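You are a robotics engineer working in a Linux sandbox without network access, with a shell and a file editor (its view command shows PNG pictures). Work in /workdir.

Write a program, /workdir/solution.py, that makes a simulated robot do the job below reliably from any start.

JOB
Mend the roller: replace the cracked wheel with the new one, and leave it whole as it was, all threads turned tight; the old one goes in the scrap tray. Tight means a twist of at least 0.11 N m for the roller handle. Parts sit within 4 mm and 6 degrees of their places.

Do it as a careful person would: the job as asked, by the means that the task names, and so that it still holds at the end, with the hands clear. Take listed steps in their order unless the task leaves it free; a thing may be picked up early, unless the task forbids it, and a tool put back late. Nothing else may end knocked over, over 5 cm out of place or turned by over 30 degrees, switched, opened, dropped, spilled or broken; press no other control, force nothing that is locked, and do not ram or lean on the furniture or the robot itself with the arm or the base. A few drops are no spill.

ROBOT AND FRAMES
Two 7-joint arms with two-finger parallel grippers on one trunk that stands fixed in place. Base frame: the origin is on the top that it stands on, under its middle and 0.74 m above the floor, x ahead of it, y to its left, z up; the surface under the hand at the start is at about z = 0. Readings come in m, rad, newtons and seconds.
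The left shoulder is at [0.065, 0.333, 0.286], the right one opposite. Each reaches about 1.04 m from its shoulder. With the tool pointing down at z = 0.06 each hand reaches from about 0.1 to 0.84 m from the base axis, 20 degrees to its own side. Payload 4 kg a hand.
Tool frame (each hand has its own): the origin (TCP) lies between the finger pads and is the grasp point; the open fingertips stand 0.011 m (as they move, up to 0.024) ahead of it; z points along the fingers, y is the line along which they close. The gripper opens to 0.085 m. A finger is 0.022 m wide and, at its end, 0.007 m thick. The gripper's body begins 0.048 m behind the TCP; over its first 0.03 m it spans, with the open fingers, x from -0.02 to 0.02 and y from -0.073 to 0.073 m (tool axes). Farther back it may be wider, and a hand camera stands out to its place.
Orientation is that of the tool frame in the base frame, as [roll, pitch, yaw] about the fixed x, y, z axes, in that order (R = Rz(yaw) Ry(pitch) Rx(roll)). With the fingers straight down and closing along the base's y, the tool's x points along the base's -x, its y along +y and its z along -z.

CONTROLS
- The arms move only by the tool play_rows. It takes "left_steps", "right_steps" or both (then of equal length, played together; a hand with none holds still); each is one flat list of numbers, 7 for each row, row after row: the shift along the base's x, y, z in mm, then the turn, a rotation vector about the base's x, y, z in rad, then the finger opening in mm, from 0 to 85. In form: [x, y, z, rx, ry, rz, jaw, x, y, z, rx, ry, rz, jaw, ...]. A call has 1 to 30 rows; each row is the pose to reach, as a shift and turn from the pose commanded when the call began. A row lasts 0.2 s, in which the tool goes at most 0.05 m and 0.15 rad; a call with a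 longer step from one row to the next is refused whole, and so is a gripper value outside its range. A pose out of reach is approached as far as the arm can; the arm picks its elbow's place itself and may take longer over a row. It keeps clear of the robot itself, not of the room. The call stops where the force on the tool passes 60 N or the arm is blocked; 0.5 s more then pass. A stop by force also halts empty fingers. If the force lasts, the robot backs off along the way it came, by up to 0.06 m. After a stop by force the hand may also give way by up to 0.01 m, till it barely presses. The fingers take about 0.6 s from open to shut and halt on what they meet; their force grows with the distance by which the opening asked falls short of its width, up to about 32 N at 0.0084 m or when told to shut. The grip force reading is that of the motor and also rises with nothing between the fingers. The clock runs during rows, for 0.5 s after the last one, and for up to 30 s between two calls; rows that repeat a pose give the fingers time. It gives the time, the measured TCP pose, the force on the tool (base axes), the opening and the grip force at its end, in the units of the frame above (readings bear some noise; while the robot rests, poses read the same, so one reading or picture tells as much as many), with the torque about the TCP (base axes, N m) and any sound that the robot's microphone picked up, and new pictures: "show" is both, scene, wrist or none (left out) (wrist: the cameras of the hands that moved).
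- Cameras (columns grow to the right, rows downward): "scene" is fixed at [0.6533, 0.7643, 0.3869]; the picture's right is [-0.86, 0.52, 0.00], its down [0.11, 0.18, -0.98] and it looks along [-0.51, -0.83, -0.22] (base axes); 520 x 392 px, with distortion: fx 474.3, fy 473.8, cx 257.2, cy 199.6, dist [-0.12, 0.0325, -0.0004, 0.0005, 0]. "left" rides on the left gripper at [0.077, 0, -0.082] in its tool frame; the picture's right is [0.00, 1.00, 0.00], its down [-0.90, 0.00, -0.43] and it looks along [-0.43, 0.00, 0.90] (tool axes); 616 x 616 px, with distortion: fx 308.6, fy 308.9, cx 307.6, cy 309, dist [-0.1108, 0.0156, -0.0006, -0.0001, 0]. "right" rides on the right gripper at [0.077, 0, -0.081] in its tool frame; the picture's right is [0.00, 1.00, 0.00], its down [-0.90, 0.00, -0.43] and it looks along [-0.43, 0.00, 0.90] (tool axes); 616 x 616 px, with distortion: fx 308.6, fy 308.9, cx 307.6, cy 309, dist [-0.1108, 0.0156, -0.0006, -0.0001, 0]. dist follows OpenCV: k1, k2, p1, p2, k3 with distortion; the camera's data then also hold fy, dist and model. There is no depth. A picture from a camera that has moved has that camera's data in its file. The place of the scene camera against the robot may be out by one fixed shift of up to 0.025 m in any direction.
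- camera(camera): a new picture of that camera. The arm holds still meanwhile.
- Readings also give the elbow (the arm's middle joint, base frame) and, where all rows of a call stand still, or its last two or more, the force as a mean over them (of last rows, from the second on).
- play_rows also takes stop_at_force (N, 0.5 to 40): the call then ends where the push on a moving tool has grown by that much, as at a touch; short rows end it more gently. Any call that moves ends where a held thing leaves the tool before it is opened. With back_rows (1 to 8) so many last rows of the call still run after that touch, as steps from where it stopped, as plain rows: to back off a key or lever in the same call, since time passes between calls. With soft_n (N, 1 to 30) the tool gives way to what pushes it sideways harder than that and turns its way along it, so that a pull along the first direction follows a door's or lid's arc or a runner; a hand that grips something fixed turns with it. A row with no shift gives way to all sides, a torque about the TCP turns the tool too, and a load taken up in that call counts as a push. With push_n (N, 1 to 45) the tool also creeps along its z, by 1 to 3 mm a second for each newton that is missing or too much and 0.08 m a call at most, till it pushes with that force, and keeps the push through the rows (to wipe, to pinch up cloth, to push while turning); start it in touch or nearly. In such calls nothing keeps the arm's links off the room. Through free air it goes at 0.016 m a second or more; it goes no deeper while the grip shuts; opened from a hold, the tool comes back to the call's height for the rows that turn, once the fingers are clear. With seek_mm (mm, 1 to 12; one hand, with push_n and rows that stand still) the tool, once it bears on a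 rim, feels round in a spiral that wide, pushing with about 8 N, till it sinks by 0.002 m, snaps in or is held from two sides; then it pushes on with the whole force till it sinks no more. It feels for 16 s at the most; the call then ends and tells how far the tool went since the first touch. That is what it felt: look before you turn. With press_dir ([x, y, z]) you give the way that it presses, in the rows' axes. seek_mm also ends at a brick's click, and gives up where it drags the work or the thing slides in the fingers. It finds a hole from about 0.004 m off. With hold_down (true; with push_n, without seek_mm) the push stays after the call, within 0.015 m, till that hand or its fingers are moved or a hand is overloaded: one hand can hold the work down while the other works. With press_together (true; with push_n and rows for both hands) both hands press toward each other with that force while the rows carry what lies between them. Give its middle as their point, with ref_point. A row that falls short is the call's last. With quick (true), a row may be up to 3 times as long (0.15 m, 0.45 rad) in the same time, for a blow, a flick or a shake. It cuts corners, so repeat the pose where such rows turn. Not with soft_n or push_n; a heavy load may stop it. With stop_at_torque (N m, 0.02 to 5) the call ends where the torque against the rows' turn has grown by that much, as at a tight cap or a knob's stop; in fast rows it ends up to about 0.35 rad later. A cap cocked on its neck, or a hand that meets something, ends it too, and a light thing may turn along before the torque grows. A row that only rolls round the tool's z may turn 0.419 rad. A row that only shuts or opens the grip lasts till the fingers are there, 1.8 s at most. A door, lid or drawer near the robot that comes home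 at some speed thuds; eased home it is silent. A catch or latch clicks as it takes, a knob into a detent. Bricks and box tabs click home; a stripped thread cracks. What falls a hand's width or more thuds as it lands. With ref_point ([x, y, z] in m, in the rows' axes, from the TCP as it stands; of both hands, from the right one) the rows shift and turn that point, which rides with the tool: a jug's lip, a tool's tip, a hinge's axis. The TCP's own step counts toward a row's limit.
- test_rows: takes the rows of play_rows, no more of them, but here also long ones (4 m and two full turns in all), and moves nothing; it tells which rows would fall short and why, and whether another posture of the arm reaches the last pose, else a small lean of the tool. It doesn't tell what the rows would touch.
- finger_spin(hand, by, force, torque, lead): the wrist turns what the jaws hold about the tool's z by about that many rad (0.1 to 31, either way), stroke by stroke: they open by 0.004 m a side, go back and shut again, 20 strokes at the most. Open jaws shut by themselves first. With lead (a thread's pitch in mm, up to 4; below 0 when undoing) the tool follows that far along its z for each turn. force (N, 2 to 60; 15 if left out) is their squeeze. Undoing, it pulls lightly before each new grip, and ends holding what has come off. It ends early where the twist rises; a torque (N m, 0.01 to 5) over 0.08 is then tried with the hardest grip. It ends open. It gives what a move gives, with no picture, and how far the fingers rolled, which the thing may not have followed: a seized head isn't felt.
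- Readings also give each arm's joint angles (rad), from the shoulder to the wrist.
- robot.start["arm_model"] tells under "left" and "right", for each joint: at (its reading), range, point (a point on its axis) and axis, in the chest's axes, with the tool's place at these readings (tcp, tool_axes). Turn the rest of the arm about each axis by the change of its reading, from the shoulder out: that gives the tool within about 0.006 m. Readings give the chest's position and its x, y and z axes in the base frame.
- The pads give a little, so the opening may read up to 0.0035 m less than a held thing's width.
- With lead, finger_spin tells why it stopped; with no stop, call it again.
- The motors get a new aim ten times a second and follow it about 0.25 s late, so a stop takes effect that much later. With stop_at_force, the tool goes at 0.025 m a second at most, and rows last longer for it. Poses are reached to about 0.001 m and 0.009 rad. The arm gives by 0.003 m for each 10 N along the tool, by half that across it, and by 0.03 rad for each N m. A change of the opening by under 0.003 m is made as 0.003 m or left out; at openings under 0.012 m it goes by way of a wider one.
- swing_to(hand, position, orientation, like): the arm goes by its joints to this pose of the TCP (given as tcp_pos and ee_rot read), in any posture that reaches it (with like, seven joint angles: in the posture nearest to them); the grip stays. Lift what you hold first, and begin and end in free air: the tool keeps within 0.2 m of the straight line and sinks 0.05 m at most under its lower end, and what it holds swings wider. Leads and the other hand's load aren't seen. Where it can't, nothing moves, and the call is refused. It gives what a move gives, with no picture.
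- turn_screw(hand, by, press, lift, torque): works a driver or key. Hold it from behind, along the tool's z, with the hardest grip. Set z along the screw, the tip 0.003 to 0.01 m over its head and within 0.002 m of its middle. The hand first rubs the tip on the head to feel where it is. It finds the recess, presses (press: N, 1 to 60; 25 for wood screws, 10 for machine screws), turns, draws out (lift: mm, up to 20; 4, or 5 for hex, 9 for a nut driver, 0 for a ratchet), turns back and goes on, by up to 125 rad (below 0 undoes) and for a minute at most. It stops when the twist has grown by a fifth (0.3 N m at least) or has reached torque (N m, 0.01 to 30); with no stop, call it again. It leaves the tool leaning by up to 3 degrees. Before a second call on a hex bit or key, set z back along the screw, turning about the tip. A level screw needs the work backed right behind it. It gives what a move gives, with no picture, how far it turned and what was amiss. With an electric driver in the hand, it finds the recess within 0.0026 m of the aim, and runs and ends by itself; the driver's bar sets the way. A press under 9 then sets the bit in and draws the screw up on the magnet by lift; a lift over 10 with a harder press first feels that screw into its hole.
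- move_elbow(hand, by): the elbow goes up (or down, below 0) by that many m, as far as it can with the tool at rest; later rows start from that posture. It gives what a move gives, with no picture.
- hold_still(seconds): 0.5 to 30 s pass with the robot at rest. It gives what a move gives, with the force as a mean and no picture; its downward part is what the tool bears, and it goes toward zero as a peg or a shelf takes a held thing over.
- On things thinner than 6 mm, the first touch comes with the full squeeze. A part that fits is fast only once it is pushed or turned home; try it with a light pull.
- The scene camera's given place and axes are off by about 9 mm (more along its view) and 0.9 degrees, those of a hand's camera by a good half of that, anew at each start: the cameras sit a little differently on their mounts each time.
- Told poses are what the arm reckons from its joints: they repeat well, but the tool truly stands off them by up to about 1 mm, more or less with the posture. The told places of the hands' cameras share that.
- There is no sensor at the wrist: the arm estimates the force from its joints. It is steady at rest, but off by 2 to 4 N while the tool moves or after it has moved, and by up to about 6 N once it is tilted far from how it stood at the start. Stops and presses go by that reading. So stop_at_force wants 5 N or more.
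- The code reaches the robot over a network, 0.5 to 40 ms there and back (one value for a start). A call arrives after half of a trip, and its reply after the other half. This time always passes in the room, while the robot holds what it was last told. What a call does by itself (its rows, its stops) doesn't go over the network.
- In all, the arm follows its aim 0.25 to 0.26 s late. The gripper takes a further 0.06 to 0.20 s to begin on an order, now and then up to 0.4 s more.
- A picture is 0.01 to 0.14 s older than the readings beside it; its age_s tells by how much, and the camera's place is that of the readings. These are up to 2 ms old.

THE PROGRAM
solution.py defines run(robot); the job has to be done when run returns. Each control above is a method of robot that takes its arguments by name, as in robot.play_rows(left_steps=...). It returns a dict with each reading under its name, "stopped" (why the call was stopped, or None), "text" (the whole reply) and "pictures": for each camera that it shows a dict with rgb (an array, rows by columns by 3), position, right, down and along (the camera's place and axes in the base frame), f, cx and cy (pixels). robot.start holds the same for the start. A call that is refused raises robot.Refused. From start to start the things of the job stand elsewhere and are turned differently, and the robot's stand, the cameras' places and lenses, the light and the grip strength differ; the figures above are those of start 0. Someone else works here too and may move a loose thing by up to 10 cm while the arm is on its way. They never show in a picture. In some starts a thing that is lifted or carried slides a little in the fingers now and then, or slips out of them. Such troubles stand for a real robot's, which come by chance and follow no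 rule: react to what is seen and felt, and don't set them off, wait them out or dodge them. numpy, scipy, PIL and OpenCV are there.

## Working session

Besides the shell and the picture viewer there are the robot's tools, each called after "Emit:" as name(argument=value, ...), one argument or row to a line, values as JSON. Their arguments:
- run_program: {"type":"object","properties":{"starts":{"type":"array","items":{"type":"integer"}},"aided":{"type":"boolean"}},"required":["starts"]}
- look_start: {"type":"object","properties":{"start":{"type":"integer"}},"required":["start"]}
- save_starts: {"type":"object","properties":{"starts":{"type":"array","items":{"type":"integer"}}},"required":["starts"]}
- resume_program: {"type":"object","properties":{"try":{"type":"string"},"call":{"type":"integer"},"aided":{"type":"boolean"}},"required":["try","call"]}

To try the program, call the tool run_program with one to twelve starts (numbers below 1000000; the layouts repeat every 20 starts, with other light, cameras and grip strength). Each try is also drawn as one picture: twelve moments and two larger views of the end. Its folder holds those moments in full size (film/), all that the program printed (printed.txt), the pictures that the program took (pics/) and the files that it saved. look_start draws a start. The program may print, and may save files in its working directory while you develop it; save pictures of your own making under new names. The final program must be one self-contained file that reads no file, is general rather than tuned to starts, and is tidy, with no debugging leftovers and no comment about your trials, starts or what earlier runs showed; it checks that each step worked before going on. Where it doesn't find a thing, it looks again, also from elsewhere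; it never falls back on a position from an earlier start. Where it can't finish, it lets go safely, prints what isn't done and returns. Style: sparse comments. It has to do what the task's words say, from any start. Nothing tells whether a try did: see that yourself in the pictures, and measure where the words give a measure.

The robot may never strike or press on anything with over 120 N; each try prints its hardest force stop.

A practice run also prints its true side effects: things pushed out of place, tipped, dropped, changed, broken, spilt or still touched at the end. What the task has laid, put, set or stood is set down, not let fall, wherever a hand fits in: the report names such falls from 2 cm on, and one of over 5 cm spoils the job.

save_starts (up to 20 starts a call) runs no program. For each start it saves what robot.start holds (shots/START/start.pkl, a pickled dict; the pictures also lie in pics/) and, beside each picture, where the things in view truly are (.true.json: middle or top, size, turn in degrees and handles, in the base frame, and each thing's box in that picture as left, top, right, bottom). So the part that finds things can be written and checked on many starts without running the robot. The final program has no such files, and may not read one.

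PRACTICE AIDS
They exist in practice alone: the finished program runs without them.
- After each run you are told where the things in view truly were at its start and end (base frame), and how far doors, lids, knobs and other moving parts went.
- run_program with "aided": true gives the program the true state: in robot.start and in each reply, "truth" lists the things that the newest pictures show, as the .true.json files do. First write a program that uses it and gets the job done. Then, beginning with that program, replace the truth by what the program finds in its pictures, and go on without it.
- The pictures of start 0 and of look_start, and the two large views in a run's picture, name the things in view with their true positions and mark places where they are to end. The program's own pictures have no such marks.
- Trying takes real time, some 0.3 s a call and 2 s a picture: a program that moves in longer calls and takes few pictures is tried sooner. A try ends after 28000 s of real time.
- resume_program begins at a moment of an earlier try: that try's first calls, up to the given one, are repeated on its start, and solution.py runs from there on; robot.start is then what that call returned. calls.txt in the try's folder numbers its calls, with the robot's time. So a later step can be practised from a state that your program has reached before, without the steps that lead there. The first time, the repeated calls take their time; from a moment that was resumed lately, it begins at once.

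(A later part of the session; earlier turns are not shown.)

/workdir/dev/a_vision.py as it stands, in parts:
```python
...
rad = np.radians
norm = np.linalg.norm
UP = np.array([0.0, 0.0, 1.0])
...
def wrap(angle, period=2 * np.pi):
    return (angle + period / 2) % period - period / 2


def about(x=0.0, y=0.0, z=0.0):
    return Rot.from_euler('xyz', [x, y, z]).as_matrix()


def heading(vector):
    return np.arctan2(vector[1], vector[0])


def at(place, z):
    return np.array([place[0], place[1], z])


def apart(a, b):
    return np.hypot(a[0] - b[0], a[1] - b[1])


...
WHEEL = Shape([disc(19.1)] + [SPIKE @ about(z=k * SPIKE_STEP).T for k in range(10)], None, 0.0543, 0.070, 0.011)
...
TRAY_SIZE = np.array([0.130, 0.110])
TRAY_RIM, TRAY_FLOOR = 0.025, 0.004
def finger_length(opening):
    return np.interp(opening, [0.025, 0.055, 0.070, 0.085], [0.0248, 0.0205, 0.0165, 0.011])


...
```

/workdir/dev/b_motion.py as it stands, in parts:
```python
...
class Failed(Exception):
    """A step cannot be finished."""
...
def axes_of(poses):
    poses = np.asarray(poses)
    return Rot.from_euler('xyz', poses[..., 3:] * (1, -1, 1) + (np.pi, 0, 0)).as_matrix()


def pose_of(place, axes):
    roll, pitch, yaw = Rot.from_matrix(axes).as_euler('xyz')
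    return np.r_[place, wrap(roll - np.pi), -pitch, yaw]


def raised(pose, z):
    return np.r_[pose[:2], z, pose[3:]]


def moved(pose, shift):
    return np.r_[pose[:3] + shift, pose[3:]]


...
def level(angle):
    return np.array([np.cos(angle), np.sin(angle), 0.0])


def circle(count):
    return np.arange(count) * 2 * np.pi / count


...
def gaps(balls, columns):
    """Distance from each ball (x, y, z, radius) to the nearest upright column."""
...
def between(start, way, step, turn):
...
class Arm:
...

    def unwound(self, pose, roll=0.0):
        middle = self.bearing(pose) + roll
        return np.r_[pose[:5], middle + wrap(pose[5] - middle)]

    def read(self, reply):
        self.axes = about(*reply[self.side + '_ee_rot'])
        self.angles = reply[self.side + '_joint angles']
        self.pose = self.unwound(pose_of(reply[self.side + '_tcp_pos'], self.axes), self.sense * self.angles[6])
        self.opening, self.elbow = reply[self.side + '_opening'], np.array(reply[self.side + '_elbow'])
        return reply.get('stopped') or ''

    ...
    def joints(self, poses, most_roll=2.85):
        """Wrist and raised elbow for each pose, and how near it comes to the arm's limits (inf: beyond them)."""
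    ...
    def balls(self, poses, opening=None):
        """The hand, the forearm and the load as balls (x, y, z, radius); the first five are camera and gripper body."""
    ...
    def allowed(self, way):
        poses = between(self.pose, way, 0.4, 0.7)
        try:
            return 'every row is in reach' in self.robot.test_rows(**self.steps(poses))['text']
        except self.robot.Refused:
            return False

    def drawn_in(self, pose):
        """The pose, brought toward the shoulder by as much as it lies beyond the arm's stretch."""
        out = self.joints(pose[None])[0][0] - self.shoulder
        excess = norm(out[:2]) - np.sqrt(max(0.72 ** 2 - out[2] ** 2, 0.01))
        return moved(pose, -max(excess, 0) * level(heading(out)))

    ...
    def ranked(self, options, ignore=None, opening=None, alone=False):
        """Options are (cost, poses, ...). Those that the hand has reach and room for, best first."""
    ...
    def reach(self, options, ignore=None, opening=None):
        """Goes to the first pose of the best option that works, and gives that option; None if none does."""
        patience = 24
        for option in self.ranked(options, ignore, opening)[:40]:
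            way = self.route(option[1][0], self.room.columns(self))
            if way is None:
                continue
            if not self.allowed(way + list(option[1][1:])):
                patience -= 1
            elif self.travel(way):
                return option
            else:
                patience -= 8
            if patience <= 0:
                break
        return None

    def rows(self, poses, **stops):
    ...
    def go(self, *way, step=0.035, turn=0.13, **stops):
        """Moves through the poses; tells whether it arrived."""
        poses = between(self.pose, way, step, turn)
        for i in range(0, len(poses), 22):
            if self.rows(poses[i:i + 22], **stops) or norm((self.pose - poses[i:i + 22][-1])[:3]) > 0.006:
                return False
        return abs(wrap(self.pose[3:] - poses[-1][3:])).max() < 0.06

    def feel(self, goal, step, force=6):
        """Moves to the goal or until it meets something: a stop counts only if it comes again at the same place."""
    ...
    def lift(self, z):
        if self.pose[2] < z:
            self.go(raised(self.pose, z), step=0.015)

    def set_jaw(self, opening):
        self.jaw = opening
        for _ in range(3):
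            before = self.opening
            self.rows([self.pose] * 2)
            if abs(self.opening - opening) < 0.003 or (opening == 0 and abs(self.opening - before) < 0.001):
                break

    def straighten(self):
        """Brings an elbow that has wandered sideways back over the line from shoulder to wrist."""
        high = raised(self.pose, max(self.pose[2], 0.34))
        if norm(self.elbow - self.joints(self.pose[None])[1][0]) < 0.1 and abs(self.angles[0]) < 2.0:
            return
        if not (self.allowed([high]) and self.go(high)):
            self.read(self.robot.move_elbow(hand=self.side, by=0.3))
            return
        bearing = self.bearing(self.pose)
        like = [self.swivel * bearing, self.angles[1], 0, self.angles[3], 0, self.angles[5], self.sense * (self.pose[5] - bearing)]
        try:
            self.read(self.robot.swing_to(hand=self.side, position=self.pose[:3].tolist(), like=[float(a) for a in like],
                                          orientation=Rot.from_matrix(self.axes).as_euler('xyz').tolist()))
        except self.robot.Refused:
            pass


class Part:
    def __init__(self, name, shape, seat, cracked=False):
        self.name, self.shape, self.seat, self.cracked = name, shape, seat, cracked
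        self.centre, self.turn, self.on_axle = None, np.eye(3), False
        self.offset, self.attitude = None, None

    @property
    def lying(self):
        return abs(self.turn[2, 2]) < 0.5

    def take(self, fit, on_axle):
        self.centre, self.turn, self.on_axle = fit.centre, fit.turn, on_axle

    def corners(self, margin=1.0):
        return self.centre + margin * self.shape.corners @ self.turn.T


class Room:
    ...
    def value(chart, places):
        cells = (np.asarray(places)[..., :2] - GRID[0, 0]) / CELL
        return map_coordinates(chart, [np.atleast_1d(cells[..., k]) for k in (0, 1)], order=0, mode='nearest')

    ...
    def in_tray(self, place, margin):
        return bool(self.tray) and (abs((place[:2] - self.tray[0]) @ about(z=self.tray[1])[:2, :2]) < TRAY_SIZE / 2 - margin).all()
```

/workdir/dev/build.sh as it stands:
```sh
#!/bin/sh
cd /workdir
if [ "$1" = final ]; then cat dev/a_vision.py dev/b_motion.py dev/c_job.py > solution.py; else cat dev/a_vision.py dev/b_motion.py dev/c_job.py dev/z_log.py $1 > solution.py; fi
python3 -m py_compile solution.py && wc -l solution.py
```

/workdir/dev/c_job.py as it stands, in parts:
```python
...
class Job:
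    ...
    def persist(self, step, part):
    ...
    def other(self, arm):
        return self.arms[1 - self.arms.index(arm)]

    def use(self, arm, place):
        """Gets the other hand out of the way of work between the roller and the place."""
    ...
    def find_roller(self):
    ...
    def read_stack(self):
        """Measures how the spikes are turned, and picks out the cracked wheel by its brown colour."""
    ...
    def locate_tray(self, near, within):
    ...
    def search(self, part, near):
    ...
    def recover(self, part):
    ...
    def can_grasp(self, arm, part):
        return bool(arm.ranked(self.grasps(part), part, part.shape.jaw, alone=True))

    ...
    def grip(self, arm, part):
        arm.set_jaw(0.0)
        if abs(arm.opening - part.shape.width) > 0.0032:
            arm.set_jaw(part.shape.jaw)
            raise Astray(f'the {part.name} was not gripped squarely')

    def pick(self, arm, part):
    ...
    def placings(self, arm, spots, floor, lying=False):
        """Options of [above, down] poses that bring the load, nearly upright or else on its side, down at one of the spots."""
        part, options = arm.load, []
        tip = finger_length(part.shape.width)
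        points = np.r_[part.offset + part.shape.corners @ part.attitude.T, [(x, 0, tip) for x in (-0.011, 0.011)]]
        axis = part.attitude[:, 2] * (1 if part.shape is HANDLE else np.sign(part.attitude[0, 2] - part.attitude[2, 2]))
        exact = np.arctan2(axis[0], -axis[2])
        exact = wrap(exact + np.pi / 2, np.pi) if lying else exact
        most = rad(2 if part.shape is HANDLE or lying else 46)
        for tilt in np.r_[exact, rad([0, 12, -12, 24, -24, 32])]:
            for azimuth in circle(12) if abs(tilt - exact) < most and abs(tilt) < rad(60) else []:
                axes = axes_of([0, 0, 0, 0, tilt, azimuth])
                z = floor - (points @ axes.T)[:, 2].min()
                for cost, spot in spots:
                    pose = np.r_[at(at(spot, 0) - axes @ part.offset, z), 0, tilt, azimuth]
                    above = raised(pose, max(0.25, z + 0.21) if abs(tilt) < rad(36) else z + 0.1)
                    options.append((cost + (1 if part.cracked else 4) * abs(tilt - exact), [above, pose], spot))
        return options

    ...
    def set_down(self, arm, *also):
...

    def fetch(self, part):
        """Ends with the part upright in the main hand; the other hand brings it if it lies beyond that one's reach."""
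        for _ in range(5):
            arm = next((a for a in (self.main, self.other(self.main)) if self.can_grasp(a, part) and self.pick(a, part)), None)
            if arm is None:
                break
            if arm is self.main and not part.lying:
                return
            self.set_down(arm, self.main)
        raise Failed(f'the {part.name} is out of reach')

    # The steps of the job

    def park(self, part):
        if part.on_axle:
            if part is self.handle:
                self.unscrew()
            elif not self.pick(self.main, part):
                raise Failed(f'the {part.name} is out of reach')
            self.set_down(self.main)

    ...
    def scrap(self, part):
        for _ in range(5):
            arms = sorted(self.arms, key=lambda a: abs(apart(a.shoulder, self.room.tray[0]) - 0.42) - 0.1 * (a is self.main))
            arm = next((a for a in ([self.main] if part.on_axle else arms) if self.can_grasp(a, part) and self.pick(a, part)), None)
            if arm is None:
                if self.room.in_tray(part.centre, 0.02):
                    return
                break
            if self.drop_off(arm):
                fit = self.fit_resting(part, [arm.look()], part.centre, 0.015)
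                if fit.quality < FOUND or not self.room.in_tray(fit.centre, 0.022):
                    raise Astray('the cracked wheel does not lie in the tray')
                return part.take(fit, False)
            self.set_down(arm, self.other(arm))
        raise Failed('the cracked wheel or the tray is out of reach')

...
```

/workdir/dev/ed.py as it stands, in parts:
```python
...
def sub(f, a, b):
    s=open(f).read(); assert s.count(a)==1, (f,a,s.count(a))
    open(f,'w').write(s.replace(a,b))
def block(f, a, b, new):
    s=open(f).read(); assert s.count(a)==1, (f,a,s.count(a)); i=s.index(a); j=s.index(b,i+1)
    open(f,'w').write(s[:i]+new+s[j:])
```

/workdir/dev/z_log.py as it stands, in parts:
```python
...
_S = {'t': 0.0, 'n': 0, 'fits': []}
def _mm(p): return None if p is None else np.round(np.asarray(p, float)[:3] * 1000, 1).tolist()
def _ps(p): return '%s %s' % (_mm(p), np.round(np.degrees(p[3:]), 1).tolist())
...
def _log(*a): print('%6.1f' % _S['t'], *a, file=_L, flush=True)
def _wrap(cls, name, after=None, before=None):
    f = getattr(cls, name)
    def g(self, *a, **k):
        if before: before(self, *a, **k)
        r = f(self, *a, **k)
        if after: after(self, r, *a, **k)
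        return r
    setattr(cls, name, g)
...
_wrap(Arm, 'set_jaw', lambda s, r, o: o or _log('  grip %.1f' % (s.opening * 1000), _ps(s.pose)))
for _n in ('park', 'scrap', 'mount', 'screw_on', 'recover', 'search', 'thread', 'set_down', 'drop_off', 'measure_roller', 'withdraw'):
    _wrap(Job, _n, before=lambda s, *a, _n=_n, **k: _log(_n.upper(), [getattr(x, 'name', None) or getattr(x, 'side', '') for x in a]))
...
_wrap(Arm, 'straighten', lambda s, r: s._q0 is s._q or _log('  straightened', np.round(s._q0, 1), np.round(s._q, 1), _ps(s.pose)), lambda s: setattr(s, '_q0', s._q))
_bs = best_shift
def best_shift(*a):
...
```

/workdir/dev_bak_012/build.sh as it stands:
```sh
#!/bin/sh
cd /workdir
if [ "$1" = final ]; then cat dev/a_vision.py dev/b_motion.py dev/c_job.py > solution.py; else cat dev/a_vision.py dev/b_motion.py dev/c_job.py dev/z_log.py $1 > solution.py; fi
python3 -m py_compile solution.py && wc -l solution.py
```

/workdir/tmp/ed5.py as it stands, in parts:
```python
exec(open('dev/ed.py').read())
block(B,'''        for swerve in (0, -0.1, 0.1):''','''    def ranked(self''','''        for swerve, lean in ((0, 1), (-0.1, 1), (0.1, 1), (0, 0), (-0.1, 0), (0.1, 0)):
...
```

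```bash
cd /workdir && cp -r dev dev_bak_015 && cat > tmp/e_a.py <<'EOF'
exec(open('dev/ed.py').read())
sub(C, "np.sign(part.attitude[0, 2] - part.attitude[2, 2]))", "np.copysign(1, -part.attitude[2, 2]))")
sub(B, "self.pose = self.unwound(pose_of(reply[self.side + '_tcp_pos'], self.axes), self.sense * self.angles[6])",
 "pose = pose_of(reply[self.side + '_tcp_pos'], self.axes)\n"
 "        middle = self.bearing(pose) + np.clip(self.sense * self.angles[6], -0.45, 0.45)\n"
 "        self.pose = np.r_[pose[:5], middle + wrap(pose[5] - middle)]")
sub(B, '''    def unwound(self, pose, roll=0.0):
        middle = self.bearing(pose) + roll
        return np.r_[pose[:5], middle + wrap(pose[5] - middle)]

''', '')
sub(B, '''        patience = 24
        for option in self.ranked(options, ignore, opening)[:40]:
''', '''        ranked = self.ranked(options, ignore, opening)[:40]
        return self.first_of(ranked) or (self.first_of(ranked) if ranked and self.unjam() else None)

    def first_of(self, options):
        patience = 24
        for option in options:
''')
block(B, "    def straighten(self):", "class Part:", '''    def straighten(self):
        """Brings an arm whose elbow has wandered sideways, or whose wrist has flipped, back into its usual posture."""
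        elbow_off = norm(self.elbow - self.joints(self.pose[None])[1][0])
        if elbow_off < 0.1 and abs(self.angles[0]) < 2.0 and abs(self.angles[4]) < 2.0 and self.angles[5] > 0:
            return
        high = raised(self.pose, max(self.pose[2], 0.34))
        if not (self.allowed([high]) and self.go(high)):
            self.read(self.robot.move_elbow(hand=self.side, by=0.3))
            return
        flat = self.drawn_in(high * (1, 1, 1, 0, 0, 1))
        bearing = self.bearing(flat)
        roll = np.clip(wrap(flat[5] - bearing), -2.4, 2.4)
        like = np.array([self.swivel * bearing, self.angles[1], 0, self.angles[3], 0, 1.5, self.sense * roll])
        try:
            self.read(self.robot.swing_to(hand=self.side, position=flat[:3].tolist(), like=like.tolist(),
                                          orientation=[np.pi, 0.0, float(wrap(bearing + roll))]))
        except self.robot.Refused:
            pass

    def unjam(self):
        """Frees an arm that cannot rise where it is, or that is twisted; tells whether it moved."""
        before, back = self.angles, moved(self.pose, 0.04 * UP - 0.06 * level(self.bearing(self.pose)))
        gap = gaps(self.balls(np.linspace(self.pose, back, 8)), self.room.columns(self)).min(1)
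        if self.pose[2] < 0.25 and not self.allowed([raised(self.pose, 0.3)]) and gap.min() > min(gap[0], 0.01) - 0.002:
            self.feel(back, 0.005, 12)
        self.straighten()
        return self.angles is not before


''')
sub(C, '''    def fetch(self, part):
        """Ends with the part upright in the main hand; the other hand brings it if it lies beyond that one's reach."""
        for _ in range(5):
            arm = next((a for a in (self.main, self.other(self.main)) if self.can_grasp(a, part) and self.pick(a, part)), None)
            if arm is None:
                break
            if arm is self.main and not part.lying:
                return
''', '''    def rakings(self, part):
        """Options of [above, on, drawn] poses in which the shut fingertips draw a part to where it is easier to grip."""
        room, options = self.room, []
        outline = part.corners()[part.corners()[:, 2] < TRAY_RIM][::7]
        columns, inside = room.columns(ignore=part), room.in_tray(part.centre, 0.01)

        def clearance(shift):
            return gaps(np.c_[outline + shift, np.zeros(len(outline))], columns).min()

        def ease(shift):
            far = min(max(abs(apart(arm.shoulder, part.centre + shift) - 0.48) - 0.14, 0) for arm in self.arms)
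            return min(clearance(shift), 0.05) - 0.5 * far

        for shift in (length * level(a) for a in circle(16) for length in ((0.025,) if inside else (0.04, 0.08))):
            gain = ease(shift) - ease(0 * shift)
            if gain < 0.004 or min(map(clearance, np.linspace(shift / 8, shift, 8))) < min(clearance(0 * shift), 0.01) - 0.001 \\
                    or not (inside or room.value(room.space, part.centre + shift)[0] > 0.02):
                continue
            for tilt, azimuth in itertools.product(rad([0, 15, -15, 30, 45]), circle(12)):
                axes = axes_of([0, 0, 0, 0, tilt, azimuth])
                tip = axes @ (-0.011 * np.sign(tilt), 0, finger_length(0))
                pose = np.r_[at(part.centre, part.corners()[:, 2].max()) - tip, 0, tilt, azimuth]
                options.append((abs(tilt) - 60 * gain, [moved(pose, 0.07 * UP), pose, moved(pose, shift)]))
        return options

    def rake(self, part):
        """Draws a part that lies too cramped or too far to be gripped; tells whether a hand got to it."""
        options = self.rakings(part)
        for arm in self.main, self.other(self.main):
            if arm.ranked(options, part, 0.001, alone=True):
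                self.use(arm, part.centre).straighten()
                arm.set_jaw(0.0)
                chosen = arm.reach(options, part, 0.001)
                if chosen:
                    above, pose, drawn = chosen[1]
                    if arm.feel(moved(pose, 0.002 * UP), 0.005):
                        arm.rows([arm.pose] * 6 + list(between(arm.pose, [moved(drawn, 0.002 * UP)], 0.005, 0.1)),
                                 push_n=6, press_dir=[0, 0, -1])
                    arm.lift(above[2])
                    self.search(part, part.centre + drawn[:3] - pose[:3])
                    return True
        return False

    def pick_with(self, arms, part):
        """The first of the arms that gets hold of the part, which is raked free if need be."""
        for rakes_left in (2, 1, 0):
            for arm in arms:
                if self.can_grasp(arm, part) and self.pick(arm, part):
                    return arm
            if part.on_axle or not rakes_left or not self.rake(part):
                raise Failed(f'the {part.name} is out of reach')

    def fetch(self, part):
        """Ends with the part upright in the main hand; the other hand brings it if it lies beyond that one's reach."""
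        for _ in range(5):
            arm = self.pick_with([self.main, self.other(self.main)], part)
            if arm is self.main and not part.lying:
                return
''')
sub(C, "        raise Failed(f'the {part.name} is out of reach')\n\n    # The steps", "        raise Failed(f'the {part.name} could not be brought upright to the roller')\n\n    # The steps")
sub(C, '''            elif not self.pick(self.main, part):
                raise Failed(f'the {part.name} is out of reach')
''', '''            else:
                self.pick_with([self.main], part)
''')
sub(C, '''            arms = sorted(self.arms, key=lambda a: abs(apart(a.shoulder, self.room.tray[0]) - 0.42) - 0.1 * (a is self.main))
            arm = next((a for a in ([self.main] if part.on_axle else arms) if self.can_grasp(a, part) and self.pick(a, part)), None)
            if arm is None:
                if self.room.in_tray(part.centre, 0.02):
                    return
                break
''', '''            if self.room.in_tray(part.centre, 0.022) and abs(part.turn[2, 2]) > 0.99:
                return
            arms = sorted(self.arms, key=lambda a: abs(apart(a.shoulder, self.room.tray[0]) - 0.42) - 0.1 * (a is self.main))
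            arm = self.pick_with([self.main] if part.on_axle else arms, part)
''')
sub(C, "raise Failed('the cracked wheel or the tray is out of reach')", "raise Failed('the tray is out of reach')")
EOF
python3 tmp/e_a.py && grep -n "unwound" dev/*.py | head; cat dev/ed.py
```

```text
A,B,C,Z='dev/a_vision.py','dev/b_motion.py','dev/c_job.py','dev/z_log.py'
def sub(f, a, b):
    s=open(f).read(); assert s.count(a)==1, (f,a,s.count(a))
    open(f,'w').write(s.replace(a,b))
def block(f, a, b, new):
    s=open(f).read(); assert s.count(a)==1, (f,a,s.count(a)); i=s.index(a); j=s.index(b,i+1)
    open(f,'w').write(s[:i]+new+s[j:])
```

```bash
cd /workdir && cat > tmp/e_b.py <<'EOF'
exec(open('dev/ed.py').read())
sub(C, '''            if self.room.in_tray(part.centre, 0.022) and abs(part.turn[2, 2]) > 0.99:
                return
''', '''            if self.room.in_tray(part.centre, 0.02) and not any(self.can_grasp(arm, part) for arm in self.arms):
                return
''')
sub(Z, "'measure_roller', 'withdraw'):", "'measure_roller', 'withdraw', 'rake'):")
sub(Z, "_bs = best_shift", "_wrap(Arm, 'unjam', lambda s, r: _log('  UNJAM', r, _ps(s.pose)))\n_bs = best_shift")
EOF
python3 tmp/e_b.py && cat > dev/z_rake.py <<'EOF'


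# ---- practice only: puts parts in cramped places ----
_rng = np.random.default_rng()
def _release(self, arm, place, z, tilts=(0,)):
    part = arm.load
    opts = []
    for t in tilts:
        for a in circle(12):
            axes = axes_of([0, 0, 0, 0, t, a]); p = np.r_[at(place, z) - axes @ part.offset, 0, t, a]
            opts.append((0, [raised(p, 0.2), raised(p, p[2] + 0.03)], p))
    c = self.use(arm, place).reach(opts)
    if not c: print('cannot release', part.name); return False
    p = c[2].copy(); p[5] = c[1][0][5]
    arm.go(p, step=0.02); arm.load = None; arm.set_jaw(part.shape.width + 0.01); arm.lift(0.3); part.centre = at(place, 0.01); return True
def _mend(self):
    self.find_roller(); cracked = self.read_stack(); self.locate_tray(self.room.axle, 0.4)
    new = Part('new wheel', WHEEL, cracked.seat); self.search(new, self.room.axle); self.room.parts.append(new)
    handle, wheel, spacer = self.handle, self.stack[-1], self.stack[-2]
    for p in (handle, wheel, spacer): self.persist(self.park, p)
    c, yaw = self.room.tray; R = about(z=yaw)[:2, :2]
    def trial(name, part, act):
        t0 = _S['t']; _log('CYCLE', name)
        try:
            act(); before = part.centre.copy(); n = _S.get('rakes', 0)
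            self.persist(lambda p: (self.fetch(p), self.set_down(self.main)), part)
            print(name, 'ok', _mm(before), 'rakes', _S.get('rakes', 0) - n, 't %d..%d' % (t0, _S['t']))
        except (Failed, Astray) as e:
            print(name, 'FAIL', e, 't %d..%d' % (t0, _S['t']), _mm(part.centre))
    def corner():
        self.fetch(wheel); s = _rng.choice([-1, 1], 2)
        if _release(self, self.main, c + R @ (s * [0.031, 0.021]), 0.036): self.recover(wheel)
    trial('wheel in corner', wheel, corner)
    def forced(part):
        def act():
            a = part.centre.copy(); r = self.rakings
            self.rakings = lambda p: [(abs(t - 0.5 * _S['flip']), [moved(q, 0.07 * UP), q, moved(q, 0.04 * level(d))]) for d in [_rng.uniform(0, 6.28)] for t in rad([0, 15, 30]) for az in circle(12)
                 for q in [np.r_[at(p.centre, p.corners()[:, 2].max()) - axes_of([0, 0, 0, 0, t, az]) @ (-0.011 * np.sign(t), 0, finger_length(0)), 0, t, az]]]
            _S['flip'] = _rng.integers(2)
            ok = self.rake(part); self.rakings = r; print('forced rake', part.name, ok, _S['flip'], _mm(part.centre - a))
        return act
    trial('wheel forced', wheel, forced(wheel)); trial('spacer forced', spacer, forced(spacer))
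    def lay(place_of):
        def act():
            self.fetch(handle); arm = self.main
            place, direction = place_of()
            # lets the handle fall over next to something
            opts = []
            for a in direction + circle(2):
                for t in rad([50, 40]):
                    axes = axes_of([0, 0, 0, 0, t, a]); p = np.r_[at(place, 0.05) - axes @ handle.offset, 0, t, a]
                    opts.append((0, [raised(p, 0.2), raised(p, p[2] + 0.02)], p))
            ch = self.use(arm, place).reach(opts)
            if not ch: print('cannot lay'); self.set_down(arm); return
            p = ch[2].copy(); p[5] = ch[1][0][5]; arm.feel(p, 0.005); arm.load = None; arm.set_jaw(0.036); arm.lift(0.3); handle.centre = at(place, 0.01); self.recover(handle)
        return act
    def by_tray():
        best = max(((k, s) for k in (0, 1) for s in (1, -1)), key=lambda ks: min(apart(c + ks[1] * 0.09 * R[:, ks[0]], self.room.axle), 0.2) + 0.02 * _rng.random() - 0.3 * abs(apart(c + ks[1] * 0.09 * R[:, ks[0]], self.main.shoulder) - 0.45))
        k, s = best
        return c + s * (TRAY_SIZE[k] / 2 + 0.02) * R[:, k], heading(R[:, 1 - k])
    def in_tray():
        s = _rng.choice([-1, 1]); return c + s * 0.033 * R[:, 1], yaw
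    trial('handle by tray', handle, lay(by_tray))
    if handle.centre is not None and not handle.lying: trial('handle in tray', handle, lay(in_tray))
    def spacer_corner():
        self.fetch(spacer); s = _rng.choice([-1, 1], 2)
        if _release(self, self.main, c + R @ (s * [0.046, 0.036]), 0.036): self.recover(spacer)
    trial('spacer in corner', spacer, spacer_corner)
Job.mend = _mend
_wrap(Job, 'rake', lambda s, r, p: _S.__setitem__('rakes', _S.get('rakes', 0) + 1))
EOF
dev/build.sh dev/z_rake.py
```

```text
1672 solution.py
```

Emit:
run_program(
  starts=[21,26,32],
  aided=true,
)

```text
start 21: the program ran to its end; ended at 684 s after 511 calls; force stops 0; side effects: docker scrap was pushed out of place; picture: runs/016_start21/film.png
truly, at the start (base frame, m): wheel middle [0.198, -0.05, 0.09], turned -90.0 degrees; spacer middle [0.198, -0.05, 0.102], turned -90.0 degrees; wheel middle [0.198, -0.05, 0.114], turned -90.0 degrees; spacer middle [0.198, -0.05, 0.126], turned -90.0 degrees; wheel middle [0.181, -0.189, 0.006], turned 82.0 degrees; spacer middle [0.198, -0.05, 0.149], turned -90.0 degrees; wheel middle [0.198, -0.05, 0.161], turned -90.0 degrees; spacer middle [0.198, -0.05, 0.173], turned -90.0 degrees; wheel middle [0.198, -0.05, 0.185], turned -90.0 degrees; roller handle middle [0.198, -0.05, 0.229], turned -90.0 degrees; cracked wheel middle [0.198, -0.05, 0.138], turned -90.0 degrees; scrap tray top [0.218, 0.17, 0.004], turned -90.0 degrees; dough roller axle middle [0.198, -0.05, 0.107], turned -90.0 degrees; leaflet middle [0.561, -0.383, 0.133], turned -74.0 degrees; scrap tray middle [0.218, 0.17, 0.013], turned -90.0 degrees
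truly, at the end (base frame, m): wheel middle [0.198, -0.05, 0.09], turned -89.0 degrees; spacer middle [0.198, -0.05, 0.102], turned -89.0 degrees; wheel middle [0.198, -0.05, 0.114], turned -89.0 degrees; spacer middle [0.198, -0.05, 0.126], turned -89.0 degrees; wheel middle [0.181, -0.189, 0.006], turned 82.0 degrees; spacer middle [0.198, -0.05, 0.15], turned -89.0 degrees; wheel middle [0.198, -0.05, 0.162], turned -89.0 degrees; spacer middle [0.257, 0.216, 0.006], turned -88.0 degrees; wheel middle [0.289, -0.204, 0.01], turned -92.0 degrees; roller handle middle [0.299, 0.185, 0.014], turned 14.0 degrees; cracked wheel middle [0.198, -0.05, 0.138], turned -89.0 degrees; scrap tray top [0.314, -0.173, 0.004], turned -92.0 degrees; leaflet middle [0.561, -0.383, 0.133], turned -74.0 degrees
wheel in corner ok [195.7, 139.1, 9.9] rakes 0 t 223..291
forced rake wheel True 1 [-30.9, -13.6, -0.0]
the fingers met something above the wheel; looking again
the fingers met something above the wheel; looking again
the fingers met something above the wheel; looking again
the fingers met something above the wheel; looking again
the fingers met something above the wheel; looking again
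the fingers met something above the wheel; looking again
the fingers met something above the wheel; looking again
wheel forced FAIL the wheel went astray too often t 291..459 [290.2, -202.9, 6.0]
forced rake spacer True 0 [-0.4, 23.9, -0.0]
spacer forced ok [376.1, 86.7, 6.0] rakes 0 t 459..507
handle by tray FAIL the handle is out of reach t 507..602 [299.0, 185.5, 13.9]
spacer in corner FAIL the spacer is out of reach t 602..682 [259.1, 216.7, 10.0]
The roller is mended and the cracked wheel lies in the scrap tray.
END sim 684 cpu 52 pics 63

start 26: the program ran to its end; ended at 874 s after 666 calls; force stops 0; side effects: none; picture: runs/016_start26/film.png
truly, at the start (base frame, m): wheel middle [0.5, -0.052, 0.09], turned 0.0 degrees; spacer middle [0.5, -0.052, 0.102], turned 0.0 degrees; wheel middle [0.5, -0.052, 0.114], turned 0.0 degrees; spacer middle [0.5, -0.052, 0.126], turned 0.0 degrees; wheel middle [0.732, -0.018, 0.006], turned 19.0 degrees; spacer middle [0.5, -0.052, 0.149], turned 0.0 degrees; wheel middle [0.5, -0.052, 0.161], turned 0.0 degrees; spacer middle [0.5, -0.052, 0.173], turned 0.0 degrees; wheel middle [0.5, -0.052, 0.185], turned 0.0 degrees; roller handle middle [0.5, -0.052, 0.229], turned 0.0 degrees; cracked wheel middle [0.5, -0.052, 0.138], turned 0.0 degrees; scrap tray top [0.28, -0.032, 0.004], turned 0.0 degrees; dough roller axle middle [0.5, -0.052, 0.107], turned 0.0 degrees; scrap tray middle [0.28, -0.032, 0.013], turned 0.0 degrees
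truly, at the end (base frame, m): wheel middle [0.5, -0.052, 0.09], turned 0.0 degrees; spacer middle [0.5, -0.052, 0.102], turned 0.0 degrees; wheel middle [0.5, -0.052, 0.114], turned 0.0 degrees; spacer middle [0.5, -0.052, 0.126], turned 0.0 degrees; wheel middle [0.732, -0.018, 0.006], turned 19.0 degrees; spacer middle [0.5, -0.052, 0.15], turned 0.0 degrees; wheel middle [0.5, -0.052, 0.162], turned 0.0 degrees; spacer middle [0.318, -0.012, 0.015], turned -91.0 degrees; wheel middle [0.568, -0.194, 0.006], turned 0.0 degrees; roller handle middle [0.268, -0.003, 0.018], turned 109.0 degrees; cracked wheel middle [0.5, -0.052, 0.138], turned 0.0 degrees; scrap tray top [0.269, -0.009, 0.004], turned -2.0 degrees; scrap tray middle [0.269, -0.009, 0.013], turned -2.0 degrees; dough roller axle middle [0.5, -0.052, 0.107], turned 0.0 degrees
wheel in corner ok [313.6, -48.0, 10.0] rakes 2 t 218..321
forced rake wheel True 0 [-27.9, 11.1, -0.1]
wheel forced ok [540.0, -182.9, 5.9] rakes 0 t 321..378
forced rake spacer True 0 [-13.9, -26.9, -0.0]
spacer forced ok [490.3, 82.7, 6.0] rakes 0 t 378..425
handle by tray ok [295.9, 148.7, 13.8] rakes 0 t 425..517
handle in tray FAIL the handle is out of reach t 517..604 [267.7, -3.6, 17.9]
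the fingers met something above the spacer; looking again
the fingers met something above the spacer; looking again
the fingers met something above the spacer; looking again
the fingers met something above the spacer; looking again
the fingers met something above the spacer; looking again
the fingers met something above the spacer; looking again
the fingers met something above the spacer; looking again
spacer in corner FAIL the spacer went astray too often t 604..873 [319.7, -12.6, 15.7]
The roller is mended and the cracked wheel lies in the scrap tray.
END sim 874 cpu 58 pics 85

start 32: the program ran to its end; ended at 563 s after 392 calls; force stops 0; side effects: none; picture: runs/016_start32/film.png
truly, at the start (base frame, m): wheel middle [0.2, 0.052, 0.09], turned 180.0 degrees; spacer middle [0.2, 0.052, 0.102], turned 180.0 degrees; wheel middle [0.2, 0.052, 0.114], turned 180.0 degrees; spacer middle [0.2, 0.052, 0.126], turned 180.0 degrees; wheel middle [0.246, -0.058, 0.006], turned -113.0 degrees; spacer middle [0.2, 0.052, 0.149], turned 180.0 degrees; wheel middle [0.2, 0.052, 0.161], turned 180.0 degrees; spacer middle [0.2, 0.052, 0.173], turned 180.0 degrees; wheel middle [0.2, 0.052, 0.185], turned 180.0 degrees; roller handle middle [0.2, 0.052, 0.229], turned 180.0 degrees; cracked wheel middle [0.2, 0.052, 0.138], turned 180.0 degrees; scrap tray top [0.42, 0.032, 0.004], turned 180.0 degrees; dough roller axle middle [0.2, 0.052, 0.107], turned 180.0 degrees; scrap tray middle [0.42, 0.032, 0.013], turned 180.0 degrees
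truly, at the end (base frame, m): wheel middle [0.2, 0.052, 0.09], turned -180.0 degrees; spacer middle [0.2, 0.052, 0.102], turned -180.0 degrees; wheel middle [0.2, 0.052, 0.114], turned -180.0 degrees; spacer middle [0.2, 0.052, 0.126], turned -180.0 degrees; wheel middle [0.246, -0.058, 0.006], turned -113.0 degrees; spacer middle [0.2, 0.052, 0.15], turned -179.0 degrees; wheel middle [0.2, 0.052, 0.162], turned -180.0 degrees; spacer middle [0.425, 0.205, 0.006], turned -120.0 degrees; wheel middle [0.345, -0.146, 0.006], turned 174.0 degrees; roller handle middle [0.313, 0.173, 0.035], turned -3.0 degrees; cracked wheel middle [0.2, 0.052, 0.138], turned -180.0 degrees; scrap tray top [0.424, 0.032, 0.004], turned -180.0 degrees; scrap tray middle [0.424, 0.032, 0.013], turned -180.0 degrees; dough roller axle middle [0.2, 0.052, 0.107], turned -179.0 degrees
wheel in corner ok [450.9, 53.7, 10.0] rakes 1 t 214..295
forced rake wheel True 0 [-20.7, -12.5, -0.1]
wheel forced ok [322.7, -158.4, 5.9] rakes 0 t 295..343
forced rake spacer True 1 [14.3, 35.7, -0.0]
spacer forced ok [438.8, 241.5, 6.0] rakes 0 t 343..390
handle by tray FAIL the handle is out of reach t 390..392 [311.8, 173.3, 35.0]
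handle in tray FAIL the handle is out of reach t 392..392 [311.8, 173.3, 35.0]
the spacer was not gripped squarely; looking again
spacer in corner ok [371.7, -5.7, 10.0] rakes 2 t 392..559
The roller is mended and the cracked wheel lies in the scrap tray.
END sim 563 cpu 69 pics 46
```

```bash
cd /workdir && awk '$1>=240 && $1<=335' runs/016_start21/log.txt | grep -v "fit axle" | cut -c1-190 | head -50
```

```text
 241.7   reach l 12 c=1.03 [198.7, 139.5, 199.6] [-0.1, 0.2, -89.8] q=[0.6, -0.0, -0.4, 2.3, -0.0, 0.9, 0.7]
 248.8 RECOVER ['wheel']
 248.8 SEARCH ['wheel', '']
 252.6   reach l 192 c=0.22 [238.1, 205.8, 338.3] [-0.0, 0.4, -120.0] q=[0.5, -0.2, -0.1, 1.9, -0.0, 1.4, 1.5]
 253.3   fit rest wheel 1 [195.8, 139.0, 9.9] yaw 18.0 tilt 0.1 q=0.95 | T wheel [196.0, 138.0, 10.0] -18 0
 256.3   reach l 198 c=0.35 [86.8, 194.5, 337.8] [0.2, 0.1, -119.9] q=[0.6, -0.5, -0.3, 2.1, -0.2, 1.5, 1.2]
 257.0   fit rest wheel 1 [195.7, 139.1, 9.9] yaw -17.9 tilt 0.1 q=0.87 | T wheel [196.0, 138.0, 10.0] -18 0
 260.7   straightened [ 0.6 -0.5 -0.3  2.1 -0.2  1.5  1.2] [ 1.3 -0.4 -0.   2.1 -0.   1.5  0.7] [86.9, 194.3, 339.6] [0.1, 0.1, -119.9]
 264.6   reach l 70 c=1.97 [195.5, 137.8, 101.8] [-0.2, -6.3, -89.8] q=[1.1, 0.3, 0.1, 2.4, 0.0, 0.6, 0.5]
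 265.4   fit rest wheel 1 [195.8, 139.3, 9.2] yaw 17.9 tilt 1.2 q=0.92 | T wheel [196.0, 138.0, 10.0] -18 0
 267.2   reach l 70 c=1.94 [196.5, 137.1, 101.1] [0.1, -6.1, -90.3] q=[1.1, 0.3, 0.1, 2.4, 0.0, 0.6, 0.5]
 277.6   grip 56.7 [196.1, 137.4, 26.8] [-0.1, -5.8, -89.9]
 278.7 SET_DOWN ['left']
 283.5   reach l 1008 c=0.69 [312.1, -180.3, 248.7] [-0.0, -6.8, -89.8] q=[1.2, 0.8, 0.1, 0.9, -0.0, 1.6, 0.5]
 290.1   let go [311.8, -180.5, 23.5] [0.2, -7.4, -89.8]
 291.8 CYCLE wheel forced
 291.8 RAKE ['wheel']
 293.4   grip 0.0 [312.3, -180.3, 98.6] [0.2, -7.3, -89.8]
 295.9   reach l 36 c=0.11 [314.0, -176.0, 108.8] [0.3, 30.0, -120.0] q=[0.6, 0.8, -0.5, 1.6, -0.3, 0.6, 1.4]
 304.1 SEARCH ['wheel', '']
 307.2   reach l 192 c=0.06 [304.7, -150.9, 320.5] [0.2, 15.2, -119.8] q=[0.8, 0.5, -0.4, 1.2, -0.1, 1.3, 1.0]
 307.9   fit rest wheel 1 [279.7, -192.8, 6.0] yaw 15.0 tilt 0.2 q=0.85 | T wheel [280.0, -193.0, 10.0] 15 0
 310.9   reach l 192 c=0.39 [171.3, -107.1, 338.8] [-0.0, -0.1, -120.2] q=[1.1, 0.4, -0.4, 1.3, 0.1, 1.5, 0.7]
 311.6   fit rest wheel 1 [281.8, -192.0, 6.0] yaw 14.7 tilt 0.2 q=0.85 | T wheel [280.0, -193.0, 10.0] 15 0
 316.6   reach l 70 c=0.04 [281.4, -192.3, 96.1] [-0.4, 0.1, -129.2] q=[1.0, 0.8, -0.3, 1.3, 0.3, 1.0, 0.9]
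 317.3   fit rest wheel 1 [281.7, -191.1, 6.2] yaw 15.1 tilt 0.6 q=0.85 | T wheel [280.0, -193.0, 10.0] 15 0
 319.2   reach l 70 c=0.03 [281.9, -191.1, 96.3] [0.1, 0.1, -129.2] q=[1.0, 0.8, -0.3, 1.3, 0.3, 1.0, 0.9]
 322.5   ! l stopped in row 5 (left hand): the force on the tool changed by as much as was asked; the commanded pose now lies on the row's line, as far along as the tool got [] [281.4, -191.
 323.6   ! l stopped in row 3 (left hand): the force on the tool changed by as much as was asked; the commanded pose now lies on the row's line, as far along as the tool got [] [281.4, -192.
 324.6   ! l stopped in row 3 (left hand): the force on the tool changed by as much as was asked; the commanded pose now lies on the row's line, as far along as the tool got [] [281.5, -191.
 325.7   ! l stopped in row 3 (left hand): the force on the tool changed by as much as was asked; the commanded pose now lies on the row's line, as far along as the tool got [] [281.5, -191.
 325.7 RECOVER ['wheel']
 327.9 SEARCH ['wheel', '']
 330.9   reach l 186 c=0.08 [309.0, -145.5, 321.6] [0.5, 15.1, -119.8] q=[0.7, 0.5, -0.4, 1.2, -0.0, 1.3, 1.0]
 331.7   fit rest wheel 1 [284.3, -197.5, 5.9] yaw 15.4 tilt 0.0 q=0.88 | T wheel [284.0, -198.0, 10.0] 15 0
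 334.5   reach l 186 c=0.39 [176.4, -111.2, 337.7] [-0.3, -0.1, -120.2] q=[1.0, 0.4, -0.4, 1.3, 0.2, 1.5, 0.7]
```

View /workdir/runs/016_start21/film.png

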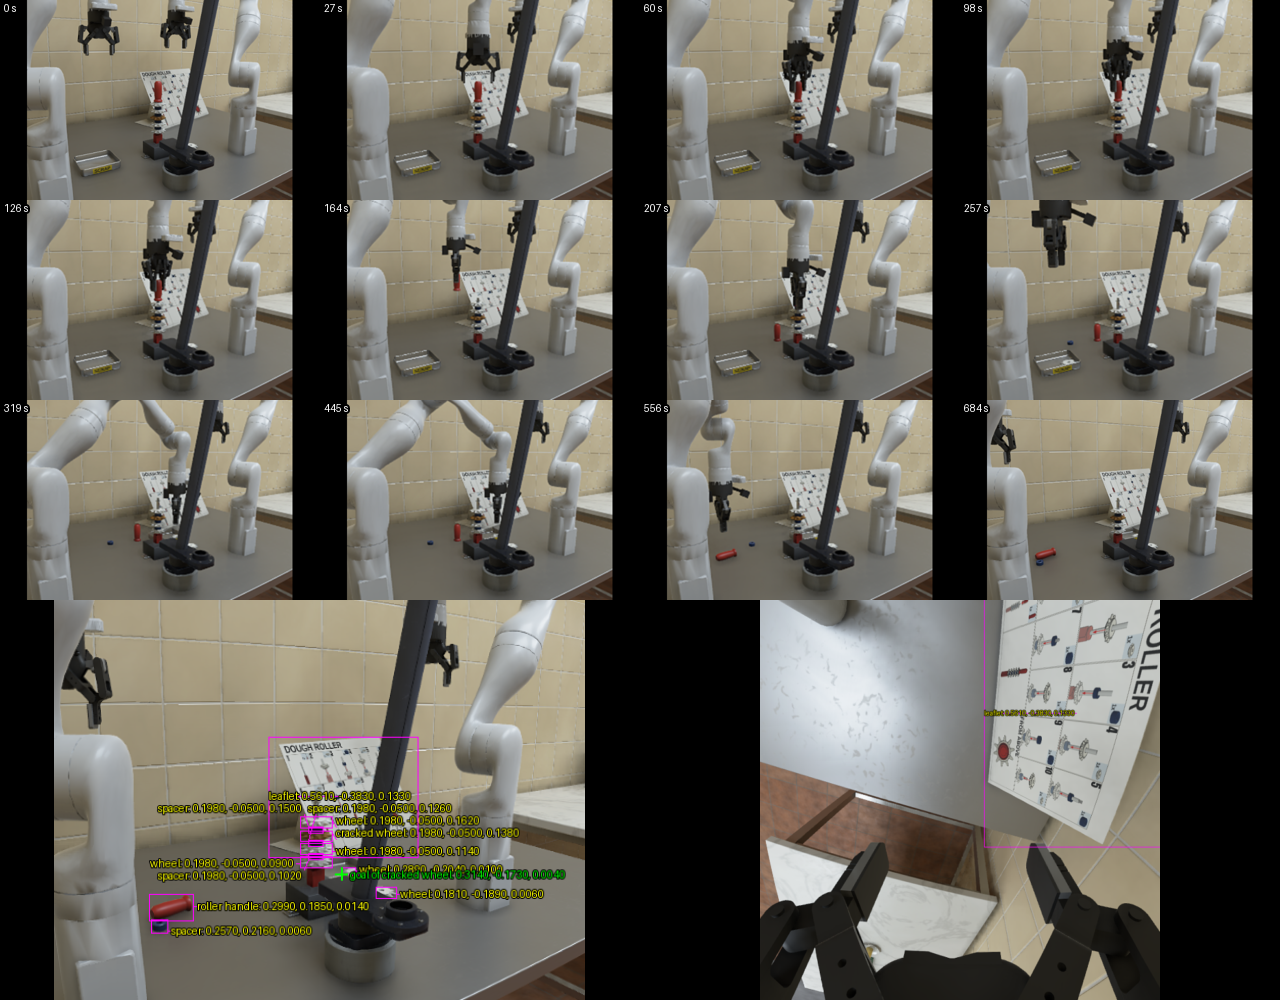

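```bash
cd /workdir && f() { awk -v a=$2 -v b=$3 '$1>=a && $1<=b' runs/016_start$1/log.txt | grep -v "fit axle" | sed 's/stopped in row \([0-9]*\).*\[\] /STOP /; s/ q=\[.*//' | cut -c1-150; }; f 26 245 305 | grep -v "reach\|SEARCH"; echo; f 26 545 604 | grep -v "SEARCH"; echo; f 26 635 680 | grep -v SEARCH; echo ==== 32; f 32 385 393; cat runs/*/log.txt | grep -o "grip [0-9.]*" | awk '{printf "%.0f\n", $2*2}' | sort -n | uniq -c | awk '{printf "%.1f:%d ", $2/2, $1}'
```

```text
 248.3   fit rest wheel 1 [313.5, -47.7, 9.9] yaw -2.6 tilt 0.2 q=0.92 | T wheel [314.0, -47.0, 10.0] -3 0
 251.6   fit rest wheel 1 [313.6, -48.0, 10.0] yaw -2.4 tilt 0.5 q=0.80 | T wheel [314.0, -47.0, 10.0] -3 0
 251.6 RAKE ['wheel']
 253.9   grip 0.0 [334.1, 61.3, 337.2] [0.0, 0.1, 0.2]
 269.2   fit rest wheel 1 [262.0, -12.1, 9.9] yaw 15.0 tilt 0.1 q=0.89 | T wheel [262.0, -11.0, 10.0] 14 0
 272.4   fit rest wheel 1 [261.8, -12.1, 9.9] yaw 14.7 tilt 0.3 q=0.89 | T wheel [262.0, -11.0, 10.0] 14 0
 272.4 RAKE ['wheel']
 273.9   grip 0.0 [342.5, -57.6, 338.1] [-0.1, 0.1, 30.0]
 289.4   fit rest wheel 1 [275.3, -24.7, 9.9] yaw 14.5 tilt 0.1 q=0.94 | T wheel [275.0, -23.0, 10.0] 14 0
 293.3   fit rest wheel 1 [274.4, -23.4, 10.0] yaw 14.3 tilt 0.3 q=0.95 | T wheel [275.0, -23.0, 10.0] 14 0
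 298.0   fit rest wheel 1 [274.8, -23.7, 9.5] yaw 14.3 tilt 2.0 q=0.69 | T wheel [275.0, -23.0, 10.0] 14 0

 547.1   reach r 168 c=0.08 [230.5, -60.9, 320.7] [-0.0, 15.1, -0.3]
 547.8   fit rest handle 1 [250.8, 5.0, 17.8] yaw -8.7 tilt 88.7 q=0.97 | T roller  [250.0, 6.0, 18.0] 6 90
 550.8   reach r 192 c=0.40 [247.4, 133.1, 337.8] [0.0, -0.2, 0.3]
 551.5   fit rest handle 1 [247.6, 0.1, 17.9] yaw -13.8 tilt 89.6 q=0.39 | T roller  [250.0, 6.0, 18.0] 6 90
 554.1   reach r 192 c=0.43 [320.5, 5.4, 337.7] [0.0, -0.2, -0.1]
 554.8   fit rest handle 1 [250.7, 5.5, 17.9] yaw -13.6 tilt 88.8 q=0.75 | T roller  [250.0, 6.0, 18.0] 6 90
 554.8 RAKE ['handle']
 556.8   grip 0.0 [320.7, 5.3, 337.7] [-0.1, 0.3, -0.2]
 561.0   reach r 60 c=0.75 [248.9, 2.1, 130.3] [-0.1, -15.2, 59.7]
 572.2   reach r 198 c=0.03 [240.9, -58.5, 320.8] [0.4, 15.0, 59.9]
 572.9   fit rest handle 1 [259.8, -1.2, 17.8] yaw -15.9 tilt 88.3 q=0.80 | T roller  [259.0, 0.0, 17.0] 1 92
 575.9   reach r 192 c=0.36 [151.0, 60.6, 336.8] [-0.2, 0.1, 59.9]
 576.6   fit rest handle 1 [258.9, -0.3, 17.9] yaw -16.2 tilt 89.5 q=0.53 | T roller  [259.0, 0.0, 17.0] 1 92
 579.5   reach r 192 c=0.36 [368.8, -71.1, 338.8] [0.0, 0.1, 59.9]
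 580.3   fit rest handle 1 [259.9, -1.1, 17.9] yaw -15.9 tilt 88.6 q=0.77 | T roller  [259.0, 0.0, 17.0] 1 92
 580.3 RAKE ['handle']
 581.7   grip 0.0 [368.6, -70.8, 338.6] [0.0, 0.1, 59.9]
 585.1   reach r 180 c=-0.01 [260.0, -5.2, 130.2] [0.1, -15.4, 90.1]
 596.2   reach r 192 c=0.04 [276.9, -72.1, 321.5] [0.1, 14.6, 89.9]
 596.9   fit rest handle 1 [267.7, -4.2, 17.8] yaw -17.0 tilt 88.6 q=0.80 | T roller  [267.0, -3.0, 18.0] 1 90
 600.0   reach r 198 c=0.40 [161.5, 60.0, 337.5] [-0.3, 0.1, 60.1]
 600.7   fit rest handle 1 [266.3, -3.0, 17.9] yaw -16.7 tilt 89.4 q=0.53 | T roller  [267.0, -3.0, 18.0] 1 90
 603.6   reach r 198 c=0.37 [376.3, -77.3, 338.1] [-0.0, 0.2, 59.7]

 635.7   reach r 192 c=0.36 [223.9, 69.9, 337.7] [-0.1, -0.2, 60.3]
 636.4   fit rest spacer 1 [321.9, -0.4, 10.0] yaw -0.1 tilt 0.1 q=0.61 | T spacer [318.0, 2.0, 15.0] 17 90
 639.4   reach r 192 c=0.38 [425.5, -86.0, 337.6] [0.1, 0.2, 59.9]
 640.1   fit rest spacer 1 [318.2, 1.4, 15.7] yaw -1.2 tilt 89.5 q=0.96 | T spacer [318.0, 2.0, 15.0] 17 90
 640.1 RAKE ['spacer']
 642.1   grip 0.0 [425.1, -85.7, 337.7] [0.0, 0.3, 59.9]
 645.5   reach r 60 c=1.20 [318.3, 0.9, 121.8] [0.1, -0.3, 60.0]
 656.1   reach r 168 c=0.03 [291.5, -70.4, 321.2] [0.1, 14.9, 59.9]
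 656.9   fit rest spacer 1 [317.3, -13.5, 15.7] yaw -0.1 tilt 89.9 q=0.95 | T spacer [317.0, -12.0, 15.0] 17 90
 659.6   reach r 180 c=0.36 [225.5, 57.0, 338.0] [-0.5, -0.0, 59.8]
 660.3   fit rest spacer 1 [321.5, -15.2, 10.0] yaw -0.2 tilt 0.2 q=0.65 | T spacer [317.0, -12.0, 15.0] 17 90
 663.2   reach r 180 c=0.39 [424.7, -103.1, 337.5] [0.3, -0.0, 60.1]
 664.0   fit rest spacer 1 [318.1, -13.2, 15.7] yaw -7.9 tilt 90.0 q=0.91 | T spacer [317.0, -12.0, 15.0] 17 90
 668.9   reach r 12 c=3.51 [314.7, -13.6, 106.4] [-0.1, 11.9, -5.6]
 669.6   fit rest spacer 1 [318.2, -13.4, 15.7] yaw 0.2 tilt 87.6 q=0.73 | T spacer [317.0, -12.0, 15.0] 17 90
 671.2   reach r 12 c=3.46 [314.7, -12.8, 106.1] [-0.1, 11.9, 0.5]
 674.8   ! r STOP [314.7, -13.3, 44.8] [-0.2, 11.9, 0.4] o=40.0 f [0.7, -1.3, -0.3]
 675.7   ! r STOP [314.8, -12.9, 44.8] [-0.1, 12.0, 0.3] o=40.0 f [-1.2, -1.2, 0.4]
 675.7 RECOVER ['spacer']
==== 32
 388.9   let go [424.3, 206.3, 25.4] [0.0, -0.0, 29.9]
 390.6 CYCLE handle by tray
 392.8   reach l 114 c=2.44 [482.2, 334.3, 419.8] [-0.3, 0.1, -137.6]
 392.8   UNJAM False [424.2, 205.8, 101.7] [0.0, 0.1, 29.9]
 392.8   reach r 140 NONE
 392.8   UNJAM False [424.2, 205.8, 101.7] [0.0, 0.1, 29.9]
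 392.8   reach r 114 NONE
 392.8   UNJAM False [482.2, 334.3, 419.8] [-0.3, 0.1, -137.6]
 392.8   reach l 140 NONE
 392.8 RAKE ['handle']
 392.8 CYCLE handle in tray
 392.8   UNJAM False [424.2, 205.8, 101.7] [0.0, 0.1, 29.9]
 392.8   reach r 140 NONE
 392.8   UNJAM False [424.2, 205.8, 101.7] [0.0, 0.1, 29.9]
 392.8   reach r 114 NONE
 392.8   UNJAM False [482.2, 334.3, 419.8] [-0.3, 0.1, -137.6]
 392.8   reach l 140 NONE
 392.8 RAKE ['handle']
 392.8 CYCLE spacer in corner
0.0:26 22.5:4 23.0:49 23.5:33 24.0:96 25.0:3 25.5:188 26.0:273 26.5:55 27.0:6 54.0:112 54.5:162 56.5:1 
```

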